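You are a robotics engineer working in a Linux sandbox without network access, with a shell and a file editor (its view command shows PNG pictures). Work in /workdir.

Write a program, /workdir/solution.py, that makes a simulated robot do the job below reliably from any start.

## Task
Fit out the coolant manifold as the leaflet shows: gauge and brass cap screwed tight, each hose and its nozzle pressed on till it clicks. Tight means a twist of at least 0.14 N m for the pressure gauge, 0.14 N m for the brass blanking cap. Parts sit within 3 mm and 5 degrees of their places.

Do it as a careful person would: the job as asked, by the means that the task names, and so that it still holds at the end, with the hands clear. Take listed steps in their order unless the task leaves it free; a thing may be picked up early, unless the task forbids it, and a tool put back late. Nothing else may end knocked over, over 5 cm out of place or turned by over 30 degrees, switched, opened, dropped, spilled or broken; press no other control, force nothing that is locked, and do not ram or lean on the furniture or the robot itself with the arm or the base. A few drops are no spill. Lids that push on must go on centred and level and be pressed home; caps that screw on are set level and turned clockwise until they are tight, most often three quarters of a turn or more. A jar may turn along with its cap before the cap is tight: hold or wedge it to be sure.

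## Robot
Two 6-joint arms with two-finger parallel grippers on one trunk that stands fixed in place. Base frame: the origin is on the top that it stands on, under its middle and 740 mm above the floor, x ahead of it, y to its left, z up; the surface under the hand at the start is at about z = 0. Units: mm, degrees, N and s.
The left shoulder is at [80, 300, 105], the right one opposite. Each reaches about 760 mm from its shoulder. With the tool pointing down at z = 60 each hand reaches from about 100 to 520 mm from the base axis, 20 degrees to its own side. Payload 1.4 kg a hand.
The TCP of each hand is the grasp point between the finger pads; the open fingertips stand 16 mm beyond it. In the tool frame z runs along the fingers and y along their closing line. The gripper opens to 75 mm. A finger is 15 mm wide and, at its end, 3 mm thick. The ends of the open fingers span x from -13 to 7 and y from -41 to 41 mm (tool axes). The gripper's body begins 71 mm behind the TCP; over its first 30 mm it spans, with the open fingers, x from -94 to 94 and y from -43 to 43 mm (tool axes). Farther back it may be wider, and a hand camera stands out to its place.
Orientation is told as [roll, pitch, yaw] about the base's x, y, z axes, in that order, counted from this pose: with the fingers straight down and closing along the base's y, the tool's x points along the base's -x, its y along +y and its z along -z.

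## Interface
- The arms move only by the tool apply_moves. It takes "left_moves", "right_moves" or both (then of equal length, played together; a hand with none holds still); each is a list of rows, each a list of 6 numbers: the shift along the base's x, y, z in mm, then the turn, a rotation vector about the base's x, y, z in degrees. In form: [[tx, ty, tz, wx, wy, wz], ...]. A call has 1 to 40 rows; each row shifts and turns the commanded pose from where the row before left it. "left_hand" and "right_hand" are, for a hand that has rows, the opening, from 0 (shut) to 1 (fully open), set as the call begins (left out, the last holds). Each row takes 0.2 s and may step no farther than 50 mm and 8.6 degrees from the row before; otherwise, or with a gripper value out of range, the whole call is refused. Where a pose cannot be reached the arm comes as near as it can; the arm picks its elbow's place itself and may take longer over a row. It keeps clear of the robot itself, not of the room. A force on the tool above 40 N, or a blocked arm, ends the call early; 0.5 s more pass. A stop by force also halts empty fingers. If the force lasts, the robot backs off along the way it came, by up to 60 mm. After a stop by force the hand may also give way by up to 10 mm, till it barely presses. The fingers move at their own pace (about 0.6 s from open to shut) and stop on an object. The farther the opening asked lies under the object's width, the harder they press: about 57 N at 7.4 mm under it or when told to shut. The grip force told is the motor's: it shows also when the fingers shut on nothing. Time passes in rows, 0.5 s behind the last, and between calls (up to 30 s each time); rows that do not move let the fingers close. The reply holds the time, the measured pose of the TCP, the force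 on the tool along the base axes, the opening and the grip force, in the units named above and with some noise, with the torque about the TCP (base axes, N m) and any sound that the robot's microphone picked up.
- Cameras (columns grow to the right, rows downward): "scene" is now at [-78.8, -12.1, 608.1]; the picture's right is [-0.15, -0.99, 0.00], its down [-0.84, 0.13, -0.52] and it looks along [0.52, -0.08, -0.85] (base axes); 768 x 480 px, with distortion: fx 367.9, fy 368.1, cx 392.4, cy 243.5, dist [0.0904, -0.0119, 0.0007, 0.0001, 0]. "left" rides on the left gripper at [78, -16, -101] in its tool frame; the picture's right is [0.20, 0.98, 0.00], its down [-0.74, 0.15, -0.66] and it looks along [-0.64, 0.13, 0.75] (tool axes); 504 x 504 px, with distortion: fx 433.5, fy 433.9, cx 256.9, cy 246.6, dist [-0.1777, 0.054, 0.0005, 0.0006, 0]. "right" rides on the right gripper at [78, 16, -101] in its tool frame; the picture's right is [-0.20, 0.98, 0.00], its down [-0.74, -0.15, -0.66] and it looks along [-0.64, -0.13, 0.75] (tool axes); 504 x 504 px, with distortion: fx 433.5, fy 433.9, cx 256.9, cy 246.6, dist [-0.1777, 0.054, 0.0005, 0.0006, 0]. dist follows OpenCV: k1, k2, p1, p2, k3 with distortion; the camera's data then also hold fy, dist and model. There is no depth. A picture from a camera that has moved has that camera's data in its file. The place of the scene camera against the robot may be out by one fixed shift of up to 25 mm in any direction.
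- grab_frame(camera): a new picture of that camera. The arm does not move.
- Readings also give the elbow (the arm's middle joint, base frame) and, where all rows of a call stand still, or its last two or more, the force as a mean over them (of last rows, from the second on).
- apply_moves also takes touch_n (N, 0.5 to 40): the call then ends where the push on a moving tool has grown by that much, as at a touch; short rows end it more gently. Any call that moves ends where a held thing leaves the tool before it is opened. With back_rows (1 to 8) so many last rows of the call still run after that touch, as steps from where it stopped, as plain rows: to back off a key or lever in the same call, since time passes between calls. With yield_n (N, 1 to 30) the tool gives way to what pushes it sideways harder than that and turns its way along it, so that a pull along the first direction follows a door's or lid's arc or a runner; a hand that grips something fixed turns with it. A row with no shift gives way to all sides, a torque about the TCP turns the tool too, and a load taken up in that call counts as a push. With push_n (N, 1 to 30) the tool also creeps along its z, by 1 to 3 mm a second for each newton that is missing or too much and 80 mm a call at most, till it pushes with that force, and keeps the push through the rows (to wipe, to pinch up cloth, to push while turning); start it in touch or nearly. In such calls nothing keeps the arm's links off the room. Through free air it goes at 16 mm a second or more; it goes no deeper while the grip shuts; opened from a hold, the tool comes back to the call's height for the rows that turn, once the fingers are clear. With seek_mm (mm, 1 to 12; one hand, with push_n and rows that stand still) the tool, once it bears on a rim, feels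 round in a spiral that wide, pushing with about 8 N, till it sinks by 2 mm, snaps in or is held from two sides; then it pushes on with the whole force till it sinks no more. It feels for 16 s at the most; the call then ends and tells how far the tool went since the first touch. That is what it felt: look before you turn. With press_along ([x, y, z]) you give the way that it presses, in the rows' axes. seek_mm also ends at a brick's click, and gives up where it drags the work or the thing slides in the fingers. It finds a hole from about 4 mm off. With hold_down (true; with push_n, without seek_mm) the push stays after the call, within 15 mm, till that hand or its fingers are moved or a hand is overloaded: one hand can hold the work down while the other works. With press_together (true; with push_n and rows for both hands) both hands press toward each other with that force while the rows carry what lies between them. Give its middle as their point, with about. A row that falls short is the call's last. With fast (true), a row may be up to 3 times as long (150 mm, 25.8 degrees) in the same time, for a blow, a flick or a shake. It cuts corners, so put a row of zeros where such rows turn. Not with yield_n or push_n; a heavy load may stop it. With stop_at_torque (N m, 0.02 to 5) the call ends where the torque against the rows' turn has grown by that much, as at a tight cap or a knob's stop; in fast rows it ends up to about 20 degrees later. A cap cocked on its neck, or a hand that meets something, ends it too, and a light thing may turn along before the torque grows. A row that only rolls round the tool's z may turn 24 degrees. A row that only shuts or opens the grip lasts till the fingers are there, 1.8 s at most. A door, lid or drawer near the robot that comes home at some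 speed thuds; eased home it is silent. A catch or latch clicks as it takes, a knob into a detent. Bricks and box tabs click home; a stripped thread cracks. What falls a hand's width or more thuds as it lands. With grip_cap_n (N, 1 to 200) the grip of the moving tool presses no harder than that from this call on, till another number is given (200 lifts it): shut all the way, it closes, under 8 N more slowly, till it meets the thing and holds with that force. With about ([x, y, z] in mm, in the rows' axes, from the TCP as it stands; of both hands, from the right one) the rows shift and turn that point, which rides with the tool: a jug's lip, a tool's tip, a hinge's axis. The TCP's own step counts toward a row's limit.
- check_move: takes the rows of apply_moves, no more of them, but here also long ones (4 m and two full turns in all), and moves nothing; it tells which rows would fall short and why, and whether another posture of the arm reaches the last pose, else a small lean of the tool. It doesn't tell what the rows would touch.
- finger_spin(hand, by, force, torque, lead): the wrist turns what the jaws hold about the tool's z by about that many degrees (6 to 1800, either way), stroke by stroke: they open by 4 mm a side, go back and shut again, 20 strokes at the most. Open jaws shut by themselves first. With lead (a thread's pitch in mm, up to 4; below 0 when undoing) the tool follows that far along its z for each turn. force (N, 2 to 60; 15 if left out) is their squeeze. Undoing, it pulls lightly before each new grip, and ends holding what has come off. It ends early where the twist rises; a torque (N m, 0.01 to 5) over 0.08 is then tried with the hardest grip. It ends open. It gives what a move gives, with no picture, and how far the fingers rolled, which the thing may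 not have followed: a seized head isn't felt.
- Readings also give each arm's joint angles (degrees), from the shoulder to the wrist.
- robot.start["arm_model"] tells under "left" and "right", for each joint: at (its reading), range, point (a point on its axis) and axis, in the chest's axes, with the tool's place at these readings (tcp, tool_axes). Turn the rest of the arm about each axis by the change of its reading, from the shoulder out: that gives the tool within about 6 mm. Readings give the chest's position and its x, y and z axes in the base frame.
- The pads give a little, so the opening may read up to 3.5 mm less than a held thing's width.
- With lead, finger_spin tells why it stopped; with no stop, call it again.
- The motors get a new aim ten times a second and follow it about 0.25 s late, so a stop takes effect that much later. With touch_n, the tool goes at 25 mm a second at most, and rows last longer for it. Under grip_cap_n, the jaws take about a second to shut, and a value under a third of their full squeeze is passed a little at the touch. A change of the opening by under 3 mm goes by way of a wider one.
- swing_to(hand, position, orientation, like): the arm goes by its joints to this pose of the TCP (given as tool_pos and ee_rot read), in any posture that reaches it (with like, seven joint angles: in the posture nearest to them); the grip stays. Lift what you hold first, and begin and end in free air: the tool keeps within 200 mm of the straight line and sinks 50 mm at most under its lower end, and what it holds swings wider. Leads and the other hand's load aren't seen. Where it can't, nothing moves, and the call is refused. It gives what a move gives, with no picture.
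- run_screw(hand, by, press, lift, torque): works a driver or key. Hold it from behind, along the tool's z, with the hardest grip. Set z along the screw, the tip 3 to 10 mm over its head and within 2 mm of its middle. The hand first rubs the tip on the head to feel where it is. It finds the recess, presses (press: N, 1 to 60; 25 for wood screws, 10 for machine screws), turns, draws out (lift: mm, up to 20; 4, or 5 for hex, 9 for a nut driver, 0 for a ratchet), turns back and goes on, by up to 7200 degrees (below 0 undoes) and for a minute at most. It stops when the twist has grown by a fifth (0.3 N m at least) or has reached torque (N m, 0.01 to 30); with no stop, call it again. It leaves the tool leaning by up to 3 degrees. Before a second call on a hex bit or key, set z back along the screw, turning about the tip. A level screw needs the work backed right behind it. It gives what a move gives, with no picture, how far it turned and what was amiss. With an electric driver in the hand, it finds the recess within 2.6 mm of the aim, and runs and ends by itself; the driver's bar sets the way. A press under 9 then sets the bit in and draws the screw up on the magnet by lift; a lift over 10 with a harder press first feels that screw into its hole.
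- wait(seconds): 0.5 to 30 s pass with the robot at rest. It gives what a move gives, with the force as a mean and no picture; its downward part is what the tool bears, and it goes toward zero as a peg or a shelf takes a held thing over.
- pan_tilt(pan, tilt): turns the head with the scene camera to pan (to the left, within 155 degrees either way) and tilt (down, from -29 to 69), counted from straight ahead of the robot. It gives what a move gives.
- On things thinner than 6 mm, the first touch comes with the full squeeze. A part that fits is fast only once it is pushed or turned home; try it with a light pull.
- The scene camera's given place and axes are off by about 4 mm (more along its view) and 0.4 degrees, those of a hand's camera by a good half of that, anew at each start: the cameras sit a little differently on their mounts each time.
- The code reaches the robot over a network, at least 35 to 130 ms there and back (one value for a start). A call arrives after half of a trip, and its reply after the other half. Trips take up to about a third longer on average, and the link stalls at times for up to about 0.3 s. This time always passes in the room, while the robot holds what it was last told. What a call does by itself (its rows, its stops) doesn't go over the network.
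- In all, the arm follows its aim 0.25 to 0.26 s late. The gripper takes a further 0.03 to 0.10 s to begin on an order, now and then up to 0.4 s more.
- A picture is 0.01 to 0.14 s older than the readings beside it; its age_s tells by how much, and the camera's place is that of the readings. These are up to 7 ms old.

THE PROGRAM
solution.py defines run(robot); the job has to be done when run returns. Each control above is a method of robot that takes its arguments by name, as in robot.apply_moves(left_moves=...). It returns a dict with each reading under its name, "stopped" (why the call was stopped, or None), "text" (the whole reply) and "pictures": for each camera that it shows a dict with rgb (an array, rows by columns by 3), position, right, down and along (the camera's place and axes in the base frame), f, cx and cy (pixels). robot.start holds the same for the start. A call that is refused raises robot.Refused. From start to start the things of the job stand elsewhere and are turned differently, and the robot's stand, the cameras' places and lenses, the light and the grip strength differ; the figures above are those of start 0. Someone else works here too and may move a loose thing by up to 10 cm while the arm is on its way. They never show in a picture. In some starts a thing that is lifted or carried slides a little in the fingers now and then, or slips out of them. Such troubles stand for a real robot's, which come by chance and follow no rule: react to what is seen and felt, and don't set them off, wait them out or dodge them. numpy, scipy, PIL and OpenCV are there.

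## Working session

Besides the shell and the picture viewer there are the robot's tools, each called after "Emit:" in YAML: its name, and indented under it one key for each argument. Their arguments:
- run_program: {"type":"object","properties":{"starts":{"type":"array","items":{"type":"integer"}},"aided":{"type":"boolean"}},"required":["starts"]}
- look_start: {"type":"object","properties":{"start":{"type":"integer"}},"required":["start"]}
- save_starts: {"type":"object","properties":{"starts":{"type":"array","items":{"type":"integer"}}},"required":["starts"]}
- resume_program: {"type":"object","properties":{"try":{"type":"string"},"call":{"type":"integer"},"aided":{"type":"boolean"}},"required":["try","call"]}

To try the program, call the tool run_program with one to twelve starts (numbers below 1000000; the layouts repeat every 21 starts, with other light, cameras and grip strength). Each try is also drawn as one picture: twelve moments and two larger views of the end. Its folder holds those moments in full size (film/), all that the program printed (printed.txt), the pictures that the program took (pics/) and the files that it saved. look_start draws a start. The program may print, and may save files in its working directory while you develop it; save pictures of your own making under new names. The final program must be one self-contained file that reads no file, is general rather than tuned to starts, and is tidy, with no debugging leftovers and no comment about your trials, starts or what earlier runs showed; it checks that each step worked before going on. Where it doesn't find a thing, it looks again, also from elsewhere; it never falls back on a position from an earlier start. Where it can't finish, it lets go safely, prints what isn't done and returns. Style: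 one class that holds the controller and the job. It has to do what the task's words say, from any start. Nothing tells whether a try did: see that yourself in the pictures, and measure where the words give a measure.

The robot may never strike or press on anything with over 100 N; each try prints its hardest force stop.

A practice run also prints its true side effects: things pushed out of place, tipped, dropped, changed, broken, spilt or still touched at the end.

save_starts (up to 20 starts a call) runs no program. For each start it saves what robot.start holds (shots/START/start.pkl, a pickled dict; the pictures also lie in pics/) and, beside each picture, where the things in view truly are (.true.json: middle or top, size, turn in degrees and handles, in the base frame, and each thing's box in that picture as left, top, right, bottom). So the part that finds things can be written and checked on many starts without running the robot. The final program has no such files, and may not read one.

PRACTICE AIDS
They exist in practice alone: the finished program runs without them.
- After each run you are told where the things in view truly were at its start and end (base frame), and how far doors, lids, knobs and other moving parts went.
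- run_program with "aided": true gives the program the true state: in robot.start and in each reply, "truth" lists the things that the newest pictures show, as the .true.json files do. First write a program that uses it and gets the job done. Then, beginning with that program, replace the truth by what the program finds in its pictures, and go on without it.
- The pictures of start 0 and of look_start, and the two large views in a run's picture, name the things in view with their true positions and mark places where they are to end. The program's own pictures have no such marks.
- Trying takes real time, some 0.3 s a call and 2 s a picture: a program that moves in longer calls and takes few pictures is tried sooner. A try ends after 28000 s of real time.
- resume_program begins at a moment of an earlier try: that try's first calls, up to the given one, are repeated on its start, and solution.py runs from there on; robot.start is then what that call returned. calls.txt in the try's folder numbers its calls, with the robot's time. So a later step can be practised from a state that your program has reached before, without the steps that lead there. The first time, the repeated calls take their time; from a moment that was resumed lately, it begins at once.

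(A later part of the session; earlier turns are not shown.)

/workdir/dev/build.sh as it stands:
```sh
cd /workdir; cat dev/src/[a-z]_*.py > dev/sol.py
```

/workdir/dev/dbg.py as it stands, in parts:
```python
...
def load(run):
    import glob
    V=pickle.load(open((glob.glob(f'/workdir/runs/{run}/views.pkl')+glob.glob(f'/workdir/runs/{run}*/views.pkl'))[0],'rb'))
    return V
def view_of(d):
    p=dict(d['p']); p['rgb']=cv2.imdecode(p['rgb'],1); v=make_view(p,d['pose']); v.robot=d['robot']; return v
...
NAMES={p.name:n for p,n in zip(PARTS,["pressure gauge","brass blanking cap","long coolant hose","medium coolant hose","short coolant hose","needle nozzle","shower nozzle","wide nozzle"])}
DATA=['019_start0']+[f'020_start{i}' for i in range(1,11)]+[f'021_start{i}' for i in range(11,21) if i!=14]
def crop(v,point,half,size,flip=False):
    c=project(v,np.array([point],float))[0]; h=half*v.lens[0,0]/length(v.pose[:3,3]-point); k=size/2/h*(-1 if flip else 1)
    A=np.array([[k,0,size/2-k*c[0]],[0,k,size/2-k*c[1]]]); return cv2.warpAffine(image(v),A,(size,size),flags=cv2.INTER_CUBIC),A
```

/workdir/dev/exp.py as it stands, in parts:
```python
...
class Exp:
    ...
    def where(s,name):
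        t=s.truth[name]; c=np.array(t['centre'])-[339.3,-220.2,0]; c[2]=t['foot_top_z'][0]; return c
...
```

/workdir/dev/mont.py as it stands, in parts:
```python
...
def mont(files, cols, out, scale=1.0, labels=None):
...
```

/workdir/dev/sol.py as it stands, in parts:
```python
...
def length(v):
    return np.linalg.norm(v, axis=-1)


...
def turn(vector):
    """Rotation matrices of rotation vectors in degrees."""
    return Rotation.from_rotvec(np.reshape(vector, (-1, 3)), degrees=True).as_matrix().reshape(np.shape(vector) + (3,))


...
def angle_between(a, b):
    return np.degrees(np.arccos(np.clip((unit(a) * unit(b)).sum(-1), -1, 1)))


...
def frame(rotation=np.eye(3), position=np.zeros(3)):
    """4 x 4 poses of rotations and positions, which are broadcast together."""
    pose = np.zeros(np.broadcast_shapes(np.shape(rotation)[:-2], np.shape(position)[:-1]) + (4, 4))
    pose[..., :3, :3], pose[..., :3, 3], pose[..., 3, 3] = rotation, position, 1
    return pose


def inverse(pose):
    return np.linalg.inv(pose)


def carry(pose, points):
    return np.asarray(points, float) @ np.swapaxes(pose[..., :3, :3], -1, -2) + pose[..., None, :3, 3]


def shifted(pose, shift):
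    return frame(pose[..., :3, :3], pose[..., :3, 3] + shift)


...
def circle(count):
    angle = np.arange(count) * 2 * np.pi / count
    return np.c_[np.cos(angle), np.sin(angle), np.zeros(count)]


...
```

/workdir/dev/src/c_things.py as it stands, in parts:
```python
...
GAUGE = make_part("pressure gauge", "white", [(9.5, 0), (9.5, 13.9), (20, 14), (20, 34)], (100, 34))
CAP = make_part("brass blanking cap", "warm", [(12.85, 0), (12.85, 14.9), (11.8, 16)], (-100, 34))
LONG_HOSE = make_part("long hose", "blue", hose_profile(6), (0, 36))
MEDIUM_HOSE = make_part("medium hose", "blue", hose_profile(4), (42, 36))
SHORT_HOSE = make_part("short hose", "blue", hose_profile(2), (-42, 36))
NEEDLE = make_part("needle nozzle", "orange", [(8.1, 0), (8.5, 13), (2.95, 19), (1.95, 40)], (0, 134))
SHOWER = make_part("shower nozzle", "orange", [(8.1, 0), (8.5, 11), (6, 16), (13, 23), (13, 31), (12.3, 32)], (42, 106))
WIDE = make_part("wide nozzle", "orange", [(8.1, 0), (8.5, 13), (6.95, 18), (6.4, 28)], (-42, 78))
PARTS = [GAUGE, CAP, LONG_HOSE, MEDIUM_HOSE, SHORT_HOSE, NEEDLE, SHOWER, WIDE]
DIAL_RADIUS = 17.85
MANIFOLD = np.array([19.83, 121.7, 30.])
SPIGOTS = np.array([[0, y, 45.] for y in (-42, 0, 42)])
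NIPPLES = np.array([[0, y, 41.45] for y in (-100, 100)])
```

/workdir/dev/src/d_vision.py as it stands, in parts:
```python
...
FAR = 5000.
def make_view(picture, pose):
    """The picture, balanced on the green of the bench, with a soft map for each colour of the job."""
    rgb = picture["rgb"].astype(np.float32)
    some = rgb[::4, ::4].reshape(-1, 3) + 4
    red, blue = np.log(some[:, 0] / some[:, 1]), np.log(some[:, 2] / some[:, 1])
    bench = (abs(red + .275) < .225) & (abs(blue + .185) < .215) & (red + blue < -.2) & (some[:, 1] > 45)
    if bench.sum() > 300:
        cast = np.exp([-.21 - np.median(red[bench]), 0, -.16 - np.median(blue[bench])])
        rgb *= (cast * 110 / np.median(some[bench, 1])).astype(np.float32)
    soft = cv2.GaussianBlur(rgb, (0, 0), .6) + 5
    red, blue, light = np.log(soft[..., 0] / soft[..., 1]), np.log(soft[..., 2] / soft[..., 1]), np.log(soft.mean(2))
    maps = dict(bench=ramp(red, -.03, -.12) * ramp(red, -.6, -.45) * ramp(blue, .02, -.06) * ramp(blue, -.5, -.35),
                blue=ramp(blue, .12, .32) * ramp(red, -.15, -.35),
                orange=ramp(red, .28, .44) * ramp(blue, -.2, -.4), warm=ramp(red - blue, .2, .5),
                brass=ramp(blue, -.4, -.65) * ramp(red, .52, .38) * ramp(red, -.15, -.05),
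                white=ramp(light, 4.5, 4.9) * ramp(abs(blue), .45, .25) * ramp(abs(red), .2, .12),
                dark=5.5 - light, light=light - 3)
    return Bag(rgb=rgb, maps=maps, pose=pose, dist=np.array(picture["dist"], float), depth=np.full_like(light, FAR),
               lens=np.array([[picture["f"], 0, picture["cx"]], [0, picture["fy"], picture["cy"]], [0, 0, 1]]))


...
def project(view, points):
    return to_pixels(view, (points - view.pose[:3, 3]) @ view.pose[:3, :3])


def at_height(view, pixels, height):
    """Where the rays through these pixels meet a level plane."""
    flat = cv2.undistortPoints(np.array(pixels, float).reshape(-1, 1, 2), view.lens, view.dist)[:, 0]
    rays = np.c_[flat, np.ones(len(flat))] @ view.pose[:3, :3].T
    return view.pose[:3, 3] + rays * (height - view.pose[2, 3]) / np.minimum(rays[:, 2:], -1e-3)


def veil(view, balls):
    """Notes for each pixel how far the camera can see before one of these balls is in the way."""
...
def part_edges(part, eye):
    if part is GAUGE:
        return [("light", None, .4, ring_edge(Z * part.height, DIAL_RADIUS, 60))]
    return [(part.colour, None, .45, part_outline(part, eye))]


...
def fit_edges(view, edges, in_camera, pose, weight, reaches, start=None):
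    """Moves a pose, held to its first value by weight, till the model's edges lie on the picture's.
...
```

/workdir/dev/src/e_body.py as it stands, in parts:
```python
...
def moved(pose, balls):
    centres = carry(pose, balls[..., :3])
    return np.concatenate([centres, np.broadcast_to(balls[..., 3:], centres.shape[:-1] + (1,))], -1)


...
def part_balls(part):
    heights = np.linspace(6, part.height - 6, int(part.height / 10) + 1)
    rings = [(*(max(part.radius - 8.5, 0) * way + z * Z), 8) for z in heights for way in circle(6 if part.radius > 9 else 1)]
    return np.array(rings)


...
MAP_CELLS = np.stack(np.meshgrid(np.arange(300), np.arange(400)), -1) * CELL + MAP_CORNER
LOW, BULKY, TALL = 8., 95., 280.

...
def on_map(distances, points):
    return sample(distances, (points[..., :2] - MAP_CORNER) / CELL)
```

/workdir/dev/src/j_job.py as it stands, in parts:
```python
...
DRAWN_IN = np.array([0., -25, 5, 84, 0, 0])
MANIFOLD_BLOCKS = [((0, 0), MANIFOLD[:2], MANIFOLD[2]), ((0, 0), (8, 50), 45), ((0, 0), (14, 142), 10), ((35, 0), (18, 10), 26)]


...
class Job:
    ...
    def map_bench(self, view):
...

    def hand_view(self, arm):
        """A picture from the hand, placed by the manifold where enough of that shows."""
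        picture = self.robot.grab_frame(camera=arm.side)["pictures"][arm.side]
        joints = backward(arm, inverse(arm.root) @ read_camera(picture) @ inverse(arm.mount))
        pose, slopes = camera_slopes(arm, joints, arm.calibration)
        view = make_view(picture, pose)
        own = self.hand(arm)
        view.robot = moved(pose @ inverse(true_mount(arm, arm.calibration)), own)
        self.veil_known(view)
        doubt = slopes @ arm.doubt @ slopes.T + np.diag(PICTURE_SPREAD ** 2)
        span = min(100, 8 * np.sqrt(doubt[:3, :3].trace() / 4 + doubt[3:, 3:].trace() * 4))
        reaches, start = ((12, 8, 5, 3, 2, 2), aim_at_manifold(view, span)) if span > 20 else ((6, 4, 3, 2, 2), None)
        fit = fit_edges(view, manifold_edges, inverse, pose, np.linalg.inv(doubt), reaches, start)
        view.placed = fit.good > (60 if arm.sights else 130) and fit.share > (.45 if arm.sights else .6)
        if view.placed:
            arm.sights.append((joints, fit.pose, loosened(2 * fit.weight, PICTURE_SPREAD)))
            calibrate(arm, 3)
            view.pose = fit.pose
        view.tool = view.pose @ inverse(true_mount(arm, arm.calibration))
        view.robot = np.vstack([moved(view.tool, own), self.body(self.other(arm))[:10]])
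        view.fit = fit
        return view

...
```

View /workdir/tmp/a.png

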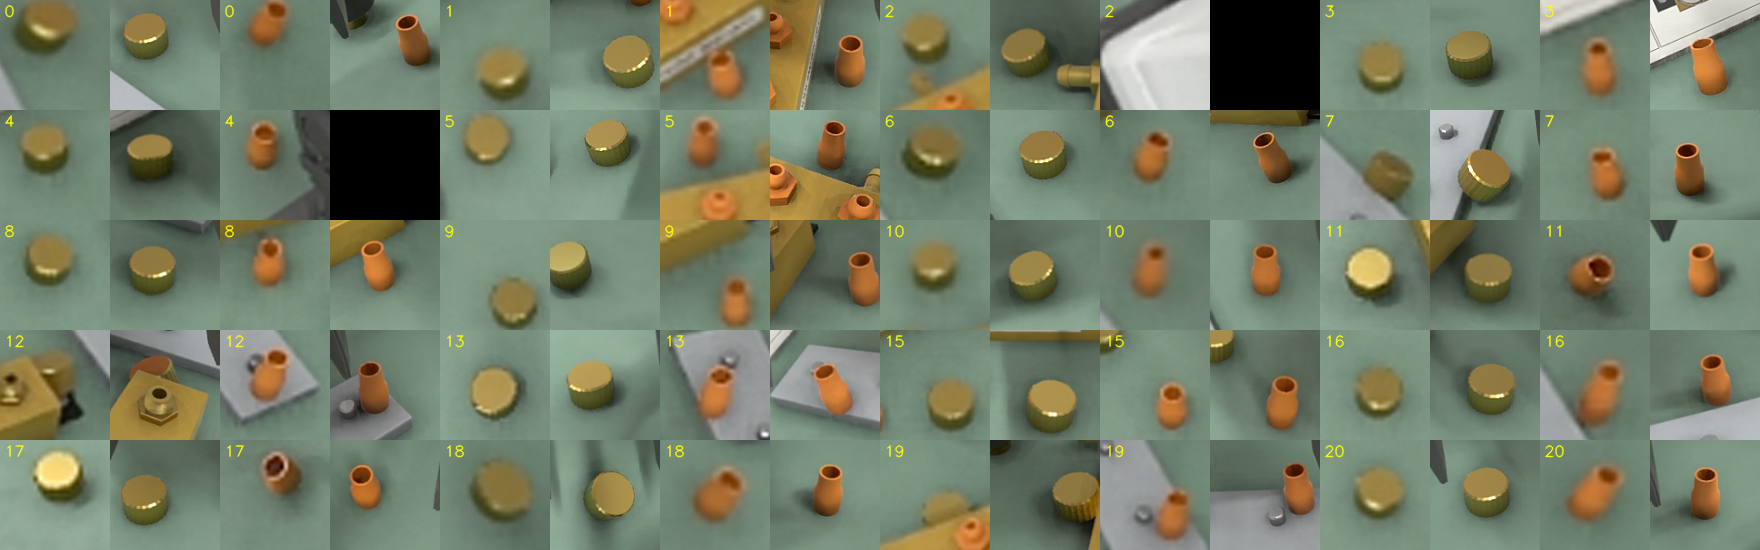

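```bash
cd /workdir; cat > dev/src/f_find.py <<'EOF'


# ---------------------------------------------------------------- finding parts

FAMILIES = {"dial": [GAUGE], "orange": [NEEDLE, SHOWER, WIDE], "metal": [CAP], "blue": [LONG_HOSE, MEDIUM_HOSE, SHORT_HOSE]}
STANDING, LEANING = np.array([5, 5, 1.5, .7, .7, .7]), np.array([5, 5, 2, 15, 15, 15])


def middle_of(thing):
    return carry(thing.pose, [Z * thing.part.height / 2])[0]


def rests(part):
    """The ways in which a part may rest: its rotation, the height of its middle and how loose both are."""
    half = part.height / 2
    ways = [(np.eye(3), half, STANDING), (np.eye(3), half + LOW, STANDING)]
    ways += [(turn(yaw * Z) @ turn(90 * Y), part.radius - 1, LEANING) for yaw in range(0, 360, 15 if half > 20 else 30)]
    if part is CAP:
        ways += [(turn(30 * way), 13.5, LEANING) for way in circle(6)]
    if part is SHOWER:
        ways += [(turn(180 * X), half, STANDING)]
    return ways


def silhouette(view, part, pose, scale):
    """The part's coloured face as a small mask, and the pixel of that mask's corner."""
    profile = np.array([[DIAL_RADIUS, part.height]] * 2) if part is GAUGE else part.profile
    rings = project(view, carry(pose, profile[:, None, :1] * circle(16) + profile[:, None, 1:] * Z)) * scale
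    corner = np.floor(rings.min((0, 1))).astype(int) - 4
    width, height = np.minimum(np.ceil(rings.max((0, 1))).astype(int) + 5 - corner, 400)
    mask = np.zeros((3 * height, 3 * width), np.uint8)
    for band in np.concatenate([rings[:-1], rings[1:]], 1):
        cv2.fillConvexPoly(mask, cv2.convexHull(np.round(3 * (band - corner) + 1).astype(np.int32)), 255)
    return cv2.resize(mask, (width, height), interpolation=cv2.INTER_AREA).astype(np.float32) / 255, corner


def patch(image, corner, shape):
    return cv2.warpAffine(image, np.c_[np.eye(2), -corner], shape[::-1], flags=cv2.INTER_NEAREST)


def rim_of(mask):
    return cv2.dilate(mask, np.ones((5, 5))) - cv2.dilate(mask, np.ones((2, 2)))


def slide_template(view, evidence, seed, part, rest, scale):
    """Puts a resting part where, covering the seed pixel, it explains the most of the evidence."""
    rotation, height, spread = rest
    pixel = seed / scale
    for _ in range(2):
        pose = frame(rotation, at_height(view, pixel, height)[0] - rotation @ Z * part.height / 2)
        mask, corner = silhouette(view, part, pose, scale)
        size = np.array(mask.shape[::-1])
        sums = cv2.matchTemplate(patch(evidence, seed - size + 1, tuple(2 * size[::-1] - 1)), mask, cv2.TM_CCORR)
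        sums[mask[::-1, ::-1] < .3] = -1e6
        _, gain, _, best = cv2.minMaxLoc(sums)
        shift = seed - size + 1 + best - corner
        pixel = pixel + shift / scale
    pose = frame(rotation, at_height(view, pixel, height)[0] - rotation @ Z * part.height / 2)
    return Bag(part=part, pose=pose, spread=spread, gain=gain - .06 * mask.sum() * (spread is LEANING), sure=False)


def grade(view, evidence, thing, scale):
    """Notes how much evidence a placed part explains, how well it is filled and how free its rim is."""
    mask, corner = silhouette(view, thing.part, thing.pose, scale)
    seen = patch(evidence, corner, mask.shape)
    thing.gain, thing.shown = (seen * mask).sum(), (mask * (seen != 0)).sum() / max(mask.sum(), 1)
    fill, spill = ((seen * area).sum() / max((area * (seen != 0)).sum(), 1) for area in (mask, rim_of(mask)))
    thing.match = (fill - spill) / 2
    return cv2.dilate(mask, np.ones((3, 3))) > .1, corner


def fit_part(view, part, pose, spread, reaches=(8, 5, 3, 2, 2)):
    """Fits a part's outline; it turns about its middle."""
    middle, camera = frame(position=Z * part.height / 2), inverse(view.pose)
    fit = fit_edges(view, lambda eye: part_edges(part, eye), lambda tried: camera @ tried @ inverse(middle),
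                    pose @ middle, np.diag(np.array(spread, float) ** -2), reaches)
    fit.pose = fit.pose @ inverse(middle)
    return fit


def find_parts(view, family, wanted, allowed, close):
    """Parts of one colour, the plainest first. In close pictures their outlines are fitted as well."""
    scale = .5 if close else 1
    colour, clear = view.maps[family], view.depth > .99 * FAR
    evidence = cv2.resize(np.where(clear, 2 * colour - .999, 0), None, fx=scale, fy=scale, interpolation=cv2.INTER_AREA)
    blur = 5 * scale * view.lens[0, 0] * max(-view.pose[2, 2], .5) / view.pose[2, 3] * (2 if family == "dial" else 1)
    rows, columns = np.indices(evidence.shape)
    open_pixels = allowed[(rows / scale).astype(int), (columns / scale).astype(int)]
    found = []
    for _ in range(10):
        left = np.maximum(evidence, 0)
        peaks = (cv2.GaussianBlur(left, (0, 0), blur) - cv2.GaussianBlur(left, (0, 0), 3 * blur)) * open_pixels * (left > 0)
        _, peak, _, seed = cv2.minMaxLoc(peaks)
        if peak < .1:
            break
        tried = sorted((slide_template(view, evidence, np.array(seed), part, rest, scale)
                        for part in wanted for rest in rests(part)), key=lambda thing: -thing.gain)[:5]
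        for thing in tried:
            thing.share = 0
            if close:
                fit = fit_part(view, thing.part, thing.pose, thing.spread)
                thing.pose, thing.share, thing.good = fit.pose, fit.share, fit.good
            grade(view, evidence, thing, scale)
        best = max(tried, key=lambda thing: thing.gain * (1 + thing.share) * (1 if thing.spread is STANDING else .85))
        best.tried, best.peak = tried, peak
        open_pixels &= np.hypot(columns - seed[0], rows - seed[1]) > 3 * blur
        if best.match > .4:
            mask, corner = grade(view, evidence, best, scale)
            evidence[patch(mask.astype(np.uint8), -corner, evidence.shape) > 0] = 0
            found.append(best)
    return found
EOF
python3 - <<'EOF'
p='/workdir/dev/src/d_vision.py'; s=open(p).read()
s=s.replace("                dark=5.5 - light, light=light - 3)\n","                dark=5.5 - light, light=light - 3)\n    maps.update(metal=np.maximum(maps[\"brass\"], .55 * maps[\"warm\"]), dial=maps[\"white\"])\n")
open(p,'w').write(s)
p='/workdir/dev/src/e_body.py'; s=open(p).read()
s=s.replace("LOW, BULKY, TALL = 8.,","LOW, BULKY, TALL = 10.,")
open(p,'w').write(s)
p='/workdir/dev/src/j_job.py'; s=open(p).read()
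s=s.replace('''    def hand_view(self, arm):''','''    def parts_in(self, view, close):
        """The loose parts that a picture shows clear of the manifold and the clutter."""
        wanted = [part for part in PARTS if not any(thing.part is part for thing in self.fitted)]
        veil(view, np.vstack([view.robot, *(moved(thing.pose, part_balls(thing.part)) for thing in self.fitted)]))
        veil_manifold(view)
        floor = at_height(view, np.indices(view.depth.shape).T.swapaxes(0, 1)[::4, ::4, ::-1], 15)
        room = np.min([on_map(self.clutter[height], floor) for height in (BULKY, TALL)], 0)
        allowed = (room > -8) & (length(floor - view.pose[:3, 3]) < (420 if close else 1100))
        allowed = allowed.reshape(len(view.depth) // 4, -1).repeat(4, 0).repeat(4, 1)
        found = []
        for family, parts in FAMILIES.items():
            parts = [part for part in parts if any(part is other for other in wanted)]
            found += find_parts(view, family, parts, allowed, close) if parts else []
        return found

    def hand_view(self, arm):''')
open(p,'w').write(s)
p='/workdir/dev/src/f_find.py'; s=open(p).read()
s=s.replace('''def middle_of(''','''def veil_manifold(view):
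    """Lets the manifold hide what lies behind it, with a margin for its blurred edge."""
    hidden = np.zeros(view.depth.shape, np.uint8)
    for middle, half, height in MANIFOLD_BLOCKS:
        corners = [(*(middle + np.multiply(half, (x, y))), z) for x in (-1, 1) for y in (-1, 1) for z in (0, height)]
        if carry(inverse(view.pose), corners)[:, 2].min() > 10:
            cv2.fillConvexPoly(hidden, cv2.convexHull(project(view, np.array(corners)).round().astype(np.int32)), 1)
    view.depth[cv2.dilate(hidden, np.ones((3, 3))) > 0] = FAR / 2


def middle_of(''')
open(p,'w').write(s)
p='/workdir/dev/src/j_job.py'; s=open(p).read()
s=s.replace("MANIFOLD_BLOCKS = [((0, 0), MANIFOLD[:2], MANIFOLD[2]), ((0, 0), (8, 50), 45), ((0, 0), (14, 142), 10), ((35, 0), (18, 10), 26)]\n","")
open(p,'w').write(s)
p='/workdir/dev/src/c_things.py'; s=open(p).read()
s+='''MANIFOLD_BLOCKS = [((0, 0), MANIFOLD[:2], 30), ((0, 0), (12, 140), 8), ((35, 0), (18, 8), 23),
                   *(((0, y), (8, 8), z) for _, y, z in [*SPIGOTS, *NIPPLES])]
'''
open(p,'w').write(s)
EOF
sh dev/build.sh; cd dev; cat > det.py <<'EOF'
from dbg import *
from mont import mont
def job_for(V):
    j=Job.__new__(Job); j.covered=np.zeros(MAP_CELLS.shape[:2],bool); j.unseen=~j.covered; j.fitted=[]; j.loose=[]; j.map_bench(view_of(V[0])); return j
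def truths(V,d):
    W=V[-1]['toworld']; T={**V[-1]['alltruth'],**d['alltruth']}; out={}
    for p in PARTS:
        t=T.get(NAMES[p.name])
        if t: c=carry(W,[t['centre']])[0]; c[2]=t['centre'][2]; out[p.name]=(c,t['tilt'])
    return out
def desc(t): return f"{t.part.name[:5]}{'' if t.spread is STANDING else '~%d'%angle_between(t.pose[:3,2],Z)}{'^' if t.spread is STANDING and t.pose[2,3]>5 else ''}"
if __name__=='__main__':
  for r in DATA:
    V=load(r); j=job_for(V); t0=time.time(); F=j.parts_in(view_of(V[0]),False); tr=truths(V,V[0]); s=''; used=set()
    for n,(c,tilt) in tr.items():
        near=[(length(middle_of(t)-c),i) for i,t in enumerate(F) if t.part.colour==next(p for p in PARTS if p.name==n).colour]
        d,i=min(near,default=(99,0))
        if d>28: s+=f' MISS:{n[:5]}'; continue
        used.add(i); t=F[i]; s+=f" {desc(t)}{'' if t.part.name==n else '!='+n[:5]}:{t.match:.1f}"+(f'({d:.0f})' if d>17 else '')
    print(r[9:],'%.1fs'%(time.time()-t0),s,'|',' '.join(f'{desc(t)}:{t.match:.1f}{middle_of(t)[:2].round()}' for i,t in enumerate(F) if i not in used))
EOF
python3 det.py
```

```text
0 0.7s  press^:0.9(18) brass:0.7(22) MISS:long  MISS:mediu MISS:short needl:0.6(20) showe^:0.9(20) needl!=wide :0.7(22) | press^:0.4[153. -88.] press^:0.4[ 155. -165.] needl~89:0.4[226. -93.]
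1 1.4s  press^:0.9(21) brass:0.7 long :0.8 mediu:0.7 short:0.8 needl:0.6 showe:0.8 needl!=wide :0.8 | brass~89:0.4[-117.  278.] brass~89:0.4[323. 279.] brass~89:0.4[262. 278.] brass~89:0.5[216. 278.] brass~89:0.4[159. 278.] brass~89:0.4[106. 278.]
2 1.1s  press^:0.9 brass:0.8 long :0.8(23) mediu:0.8(21) short:0.8 MISS:needl showe:0.8 MISS:wide  | press^:0.5[-97. 194.] press~89:0.6[-43. 205.] brass~89:0.4[-118.  279.] brass^:0.6[ 93. 407.] brass~89:0.5[328. 279.] brass~89:0.5[270. 279.] brass~89:0.6[222. 278.] brass~89:0.5[165. 279.] brass~89:0.5[111. 278.] brass~89:0.4[ 59. 277.]
3 1.1s  press^:1.0(18) brass:0.7 long :0.6 mediu:0.8 short:0.7 needl:0.6 wide ^!=showe:0.8 needl!=wide :0.7 | brass~89:0.4[-112.  278.] brass~89:0.5[-77. 278.] brass~89:0.4[-34. 278.] brass~89:0.5[  5. 278.] brass~89:0.5[ 54. 278.] brass~89:0.5[ 97. 278.] brass~89:0.6[140. 278.] brass~89:0.5[188. 278.] brass~89:0.6[235. 279.]
4 1.8s  press^:0.9 brass:0.7 long :0.8(23) mediu:0.8(24) short:0.7 needl:0.6 showe:0.8 needl!=wide :0.7 | press:0.4[  1. 199.] brass~89:0.5[138. 279.] brass~89:0.5[230. 279.] brass~89:0.5[275. 279.] brass~89:0.5[320. 279.] brass~89:0.6[345. 280.] mediu^:0.8[-557. -260.]
5 1.2s  press^:0.8 brass:0.7 long ^:0.7 MISS:mediu short:0.7(19) needl:0.6(19) showe:0.8(18) needl!=wide :0.7(22) | brass~89:0.5[-118.  277.] brass^:0.4[ 90. 408.] brass~89:0.4[-80. 279.] brass~89:0.4[-42. 278.] brass~89:0.5[ -8. 279.] brass~89:0.4[ 39. 278.] brass~89:0.5[ 86. 278.] brass~89:0.6[123. 280.] brass^:0.5[-81. 409.] short:0.8[ 40. 186.]
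6 1.0s  press^:0.9 brass~89:0.8 long :0.8 mediu:0.8 short:0.7 MISS:needl showe:0.8 needl!=wide :0.7 | press:0.5[-75. 181.] press~89:0.6[-20. 185.] brass~89:0.5[-114.  277.] brass~89:0.4[-74. 278.] brass~89:0.5[-30. 278.] brass~89:0.5[ 17. 277.] brass~89:0.5[ 61. 277.] brass~89:0.5[108. 277.] brass~89:0.6[151. 276.] brass^:0.5[ 89. 403.] brass~89:0.6[220. 276.]
7 1.1s  press^:0.9(17) brass~89:0.7 MISS:long  long !=mediu:0.8 MISS:short needl:0.6 wide ^!=showe:0.8 wide :0.7 | press~89:0.4[-15. 180.] press^:0.5[ 141. -141.] brass~89:0.5[335. 280.] brass~89:0.6[286. 281.] brass~89:0.5[230. 280.] brass~89:0.4[176. 280.] brass~89:0.4[124. 280.] brass~89:0.4[ 76. 279.] brass~89:0.5[ 39. 279.] long :0.9[-53.  13.] long ~89:0.8[ 27. 177.]
8 1.4s  press^:0.9 brass:0.8 long :0.7 MISS:mediu short:0.8 needl:0.7 showe:0.8 wide :0.8 | brass~89:0.5[347. 274.] brass^:0.6[ 93. 408.] brass~89:0.4[145. 275.] brass~89:0.5[102. 275.] brass~89:0.4[ 59. 276.] brass~89:0.5[188. 275.] short:0.8[153. 231.]
9 1.1s  MISS:press brass~29:0.7(25) long :0.8 mediu:0.8 short:0.7(21) needl:0.5(21) wide ^!=showe:0.8(24) needl!=wide :0.6(22) | press^:0.9[-114.   72.] press~89:0.5[-777. -283.] press^:0.4[-714. -358.] brass^:0.6[ 93. 406.] brass~89:0.4[113. 276.] brass~89:0.5[158. 276.] brass~89:0.5[218. 275.] brass~89:0.5[270. 275.] brass~89:0.5[317. 276.]
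10 1.0s  press^:0.9 brass~89:0.7 long :0.7(24) MISS:mediu MISS:short needl~89:0.7 wide ^!=showe:0.8 needl!=wide :0.6 | brass~89:0.4[-115.  278.] brass~89:0.4[-81. 279.] brass~89:0.5[-45. 278.] brass~89:0.5[ -9. 277.] brass~89:0.4[ 39. 277.] brass~89:0.4[ 89. 277.] brass~89:0.5[129. 277.] brass~89:0.5[174. 279.] brass~89:0.6[221. 278.] long :0.8[-56. 106.] short:0.8[125. 219.]
11 1.2s  press^:0.7 brass:0.8 long :0.7(19) mediu:0.7(18) short:0.7 MISS:needl wide ^!=showe:0.7 needl!=wide :0.8 | press^:0.5[ 160. -161.] press:0.4[ 161. -116.] press^:0.4[157. -74.] brass^:0.5[ 82. 419.] brass~29:0.4[156. 265.] brass~89:0.5[187. 118.]
12 1.2s  press^:0.9 MISS:brass long :0.8(20) MISS:mediu short:0.8 needl:0.6 showe:0.8 wide :0.8(19) | brass~89:0.4[-116.  278.] brass~89:0.4[-80. 278.] brass~89:0.5[-46. 277.] brass~89:0.5[ -8. 278.] brass~89:0.4[ 40. 278.] brass~89:0.5[ 81. 278.] brass~89:0.5[132. 278.] brass~89:0.5[175. 277.] brass~89:0.5[226. 278.] brass~89:0.5[286. 278.] short:0.9[ 21. 208.]
13 1.5s  press^:0.9 brass:0.8 long :0.8 mediu:0.9 short:0.8 wide ^!=needl:0.7(26) showe:0.8 wide :0.8 | brass^:0.5[ 89. 408.] brass~89:0.4[270. 277.] brass~89:0.5[314. 277.]
15 1.2s  MISS:press brass:0.8 long :0.7 mediu:0.9 short:0.8(17) needl:0.7 showe:0.8 needl!=wide :0.8 | brass~89:0.5[321. 278.] brass~89:0.5[258. 278.] brass~89:0.5[208. 278.] brass~89:0.5[149. 278.] brass~89:0.4[ 96. 278.] brass~89:0.4[ 48. 278.]
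16 1.2s  press^:0.9 brass:0.8 long :0.8 mediu:0.8 short:0.7 needl:0.6 showe:0.8 wide :0.7 | brass~89:0.5[-117.  277.] brass~89:0.4[-77. 278.] brass~89:0.5[-41. 278.] brass~89:0.5[ -4. 278.] brass~89:0.5[ 46. 278.] brass~89:0.5[102. 279.] brass~89:0.6[142. 279.] brass~89:0.5[202. 280.] brass~89:0.6[249. 279.]
17 1.6s  press^:0.8 brass:0.7 MISS:long  MISS:mediu short:0.6 needl:0.5 wide ^!=showe:0.8 needl!=wide :0.6 | press^:0.5[ 134. -184.] press^:0.6[ 15. 233.] wide ~89:0.4[ 399. -130.] brass:0.6[ 89. 441.] brass~89:0.5[147.  96.] mediu~89:0.7[  6. 300.] mediu:0.6[ 56. 294.]
18 1.0s  press^:0.9 brass:0.8 MISS:long  MISS:mediu short:0.8 needl:0.5 wide ^!=showe:0.8 wide :0.7 | press^:0.5[ 136. -234.] brass~89:0.5[-117.  277.] brass~89:0.5[-82. 278.] brass~89:0.5[-40. 279.] brass^:0.5[ 90. 406.] brass~89:0.5[ -2. 280.] brass~89:0.5[ 44. 278.] brass~89:0.5[ 95. 278.] brass~89:0.6[147. 279.] brass~89:0.5[203. 280.] long ~89:0.5[ 35. 178.] short~89:0.7[ -8. 189.]
19 1.4s  MISS:press brass:0.8(20) long :0.7 mediu:0.8 mediu~89!=short:0.9 needl:0.6 showe:0.8(17) wide :0.8 | press^:0.9[99. -1.] press^:0.5[ 164. -255.] brass~89:0.4[319. 272.] brass~89:0.4[258. 272.] brass~89:0.5[214. 273.] brass~89:0.4[155. 273.]
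20 1.1s  press^:0.9 brass:0.8 long :0.7 mediu:0.8 short:0.9 needl:0.6 showe:0.8 wide :0.8 | brass~89:0.5[-114.  276.] brass^:0.6[ 92. 408.] brass~89:0.4[ 67. 276.] brass~89:0.5[ 29. 276.] brass~89:0.4[120. 276.] brass~89:0.5[160. 277.] brass~89:0.5[230. 278.] brass~89:0.5[289. 278.] brass~89:0.6[338. 277.]
```

```bash
cd /workdir; sed -i 's/if best.match > .4:/if best.match > .55:/' dev/src/f_find.py; sh dev/build.sh; cd dev; python3 - <<'EOF'
s=open('det.py').read()
s=s.replace("W=V[-1]['toworld']; T=","W=world_of(V); T=")
s=s.replace("def truths(",'''def world_of(V):
    if 'W' not in V[0]:
        v=view_of(V[0]); A=[];B=[]
        for t in V[0]['truth']:
            if t['name'] in NAMES.values() or 'collet' in t['name'] and 'block' not in t['name']:
                b=t['box']; B.append(at_height(v,[(b[0]+b[2])/2,(b[1]+b[3])/2],t['centre'][2])[0]); A.append(t['centre'])
        A,B=np.array(A,float),np.array(B); a=A[:,0]+1j*A[:,1]; b=B[:,0]+1j*B[:,1]; k=np.ones(len(a),bool)
        for _ in range(3):
            r=((b[k]-b[k].mean())*np.conj(a[k]-a[k].mean())).sum(); r/=abs(r); t=b[k].mean()-r*a[k].mean(); e=abs(r*a+t-b); k=e<max(np.median(e)*2,2)
        V[0]['W']=frame(turn(np.degrees(np.angle(r))*Z),[t.real,t.imag,0])
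    return V[0]['W']
def truths(''')
s=s.replace("if d>17","if d>10")
open('det.py','w').write(s)
EOF
python3 det.py
```

```text
Traceback (most recent call last):
  File "/workdir/dev/det.py", line 25, in <module>
    V=load(r); j=job_for(V); t0=time.time(); F=j.parts_in(view_of(V[0]),False); tr=truths(V,V[0]); s=''; used=set()
                                                                                   ~~~~~~^^^^^^^^
  File "/workdir/dev/det.py", line 17, in truths
    W=world_of(V); T={**V[-1]['alltruth'],**d['alltruth']}; out={}
  File "/workdir/dev/det.py", line 10, in world_of
    b=t['box']; B.append(at_height(v,[(b[0]+b[2])/2,(b[1]+b[3])/2],t['centre'][2])[0]); A.append(t['centre'])
      ~^^^^^^^
KeyError: 'box'
```

```bash
cd /workdir/dev; python3 - <<'EOF'
s=open('det.py').read()
a=s.index("        v=view_of(V[0]); A=[]"); b=s.index("    return V[0]['W']")
s=s[:a]+'''        F=job_for(V).parts_in(view_of(V[0]),False); W=V[-1]['toworld']; B=np.array([middle_of(t) for t in F])
        A=carry(W,[t['centre'] for t in V[0]['truth'] if t['name'] in NAMES.values()])
        for _ in range(3):
            D=B[None]-A[:,None]; D=D[np.arange(len(A)),length(D).argmin(1)]; s=np.median(D,0)*[1,1,0]; A+=s; W=shifted(W,s)
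        V[0]['W']=W
'''+s[b:]
open('det.py','w').write(s)
EOF
python3 det.py
```

```text
0 1.4s  press^:0.9(11) brass:0.7 MISS:long  MISS:mediu MISS:short needl:0.6 showe^:0.9(10) needl!=wide :0.7 | showe:0.8[204. -67.]
1 2.7s  press^:0.9(11) brass:0.7 long :0.8(12) mediu:0.7(14) short:0.8 needl:0.6 showe:0.8 needl!=wide :0.8 | 
2 2.2s  press^:0.9(13) brass:0.8 long :0.8(13) mediu:0.8(11) short:0.8 MISS:needl showe:0.8 MISS:wide  | brass^:0.6[ 93. 407.]
3 2.4s  press^:1.0(12) brass:0.7 long :0.6(10) mediu:0.8(15) short:0.7 needl:0.6 wide ^!=showe:0.8 needl!=wide :0.7 | 
4 3.7s  press^:0.9(15) brass:0.7 long :0.8(11) mediu:0.8(12) short:0.7 needl:0.6 showe:0.8 needl!=wide :0.7 | mediu^:0.8[-557. -260.]
5 2.4s  press^:0.8(11) brass:0.7 long ^:0.7 short!=mediu:0.8(25) short:0.7 needl:0.6 showe:0.8 needl!=wide :0.7 | 
6 2.1s  press^:0.9(15) brass~89:0.8 long :0.8(11) mediu:0.8(11) short:0.7 MISS:needl showe:0.8 needl!=wide :0.7 | brass~89:0.6[220. 276.]
7 2.4s  press^:0.9(12) brass~89:0.7 MISS:long  long !=mediu:0.8 MISS:short needl:0.6 wide ^!=showe:0.8 wide :0.7 | long :0.9[-53.  13.] long ~89:0.8[ 27. 177.]
8 2.9s  press^:0.9(15) brass:0.8 long :0.7(11) short!=mediu:0.8(26) short:0.8 needl:0.7 showe:0.8 wide :0.8 | brass^:0.6[ 93. 408.]
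9 2.3s  press^:0.9(12) brass~29:0.7 long :0.8(14) mediu:0.8(15) short:0.7 MISS:needl wide ^!=showe:0.8 needl!=wide :0.6 | brass^:0.6[ 93. 406.]
10 2.2s  press^:0.9(10) brass~89:0.7 long :0.7(27) MISS:mediu MISS:short needl~89:0.7(15) wide ^!=showe:0.8 needl!=wide :0.6 | long :0.8[-56. 106.] short:0.8[125. 219.]
11 2.7s  press^:0.7(12) brass:0.8 long :0.7(16) mediu:0.7(15) short:0.7 MISS:needl wide ^!=showe:0.7 needl!=wide :0.8 | press^:0.7[ 68. 201.]
12 2.5s  press^:0.9(12) MISS:brass long :0.8(12) short!=mediu:0.9(26) short:0.8 needl:0.6 showe:0.8 wide :0.8(13) | brass^:0.6[ 92. 407.]
13 3.1s  press^:0.9(14) brass:0.8 long :0.8(13) mediu:0.9(12) short:0.8 wide ^!=needl:0.7(24) showe:0.8 wide :0.8(13) | 
15 2.7s  MISS:press brass:0.8 long :0.7(14) mediu:0.9(15) short:0.8 needl:0.7 showe:0.8 needl!=wide :0.8 | 
16 2.4s  press^:0.9(13) brass:0.8 long :0.8(12) mediu:0.8(12) short:0.7 needl:0.6 showe:0.8 wide :0.7 | 
17 3.5s  press^:0.8(15) brass:0.7 MISS:long  MISS:mediu short:0.6 MISS:needl wide ^!=showe:0.8 needl!=wide :0.6 | press^:0.6[ 15. 233.] brass:0.6[ 89. 441.] mediu~89:0.7[  6. 300.] mediu:0.6[ 56. 294.]
18 3.6s  press^:0.9(13) brass:0.8 MISS:long  MISS:mediu short:0.8 MISS:needl wide ^!=showe:0.8 wide :0.7 | brass~89:0.6[147. 279.] brass~89:0.6[220. 279.] brass~89:0.6[269. 280.]
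19 3.0s  press^:0.9(16) brass:0.8 long :0.7 mediu:0.8(11) mediu~89!=short:0.9(14) needl:0.6 showe:0.8 wide :0.8(13) | 
20 2.5s  press^:0.9(14) brass:0.8 long :0.7(12) mediu:0.8(12) short:0.9 needl:0.6 showe:0.8 wide :0.8 | brass^:0.6[ 92. 408.]
```

```bash
cd /workdir/dev; cat > t14.py <<'EOF'
from det import *
ims=[];lab=[]
for r,n in (('019_start0','long hose'),('021_start18','long hose'),('021_start17','long hose'),('020_start7','long hose'),('020_start10','short hose'),('020_start9','needle nozzle'),('021_start15','pressure gauge'),('021_start11','needle nozzle')):
    V=load(r); j=job_for(V); v=view_of(V[0]); F=j.parts_in(v,False); c=truths(V,V[0])[n][0]
    im,A=crop(v,c,90,220); ims.append(im); lab.append(r[9:])
    m=np.dstack([v.maps['blue'],np.maximum(v.maps['dial'],.4*(v.depth<FAR*.99)),v.maps['orange']]); ims.append(cv2.warpAffine((m*255).astype(np.uint8),A,(220,220))); lab.append('')
mont(ims,8,'/workdir/tmp/a.png',1,lab)
EOF
python3 t14.py
```

```text
(no output)
```

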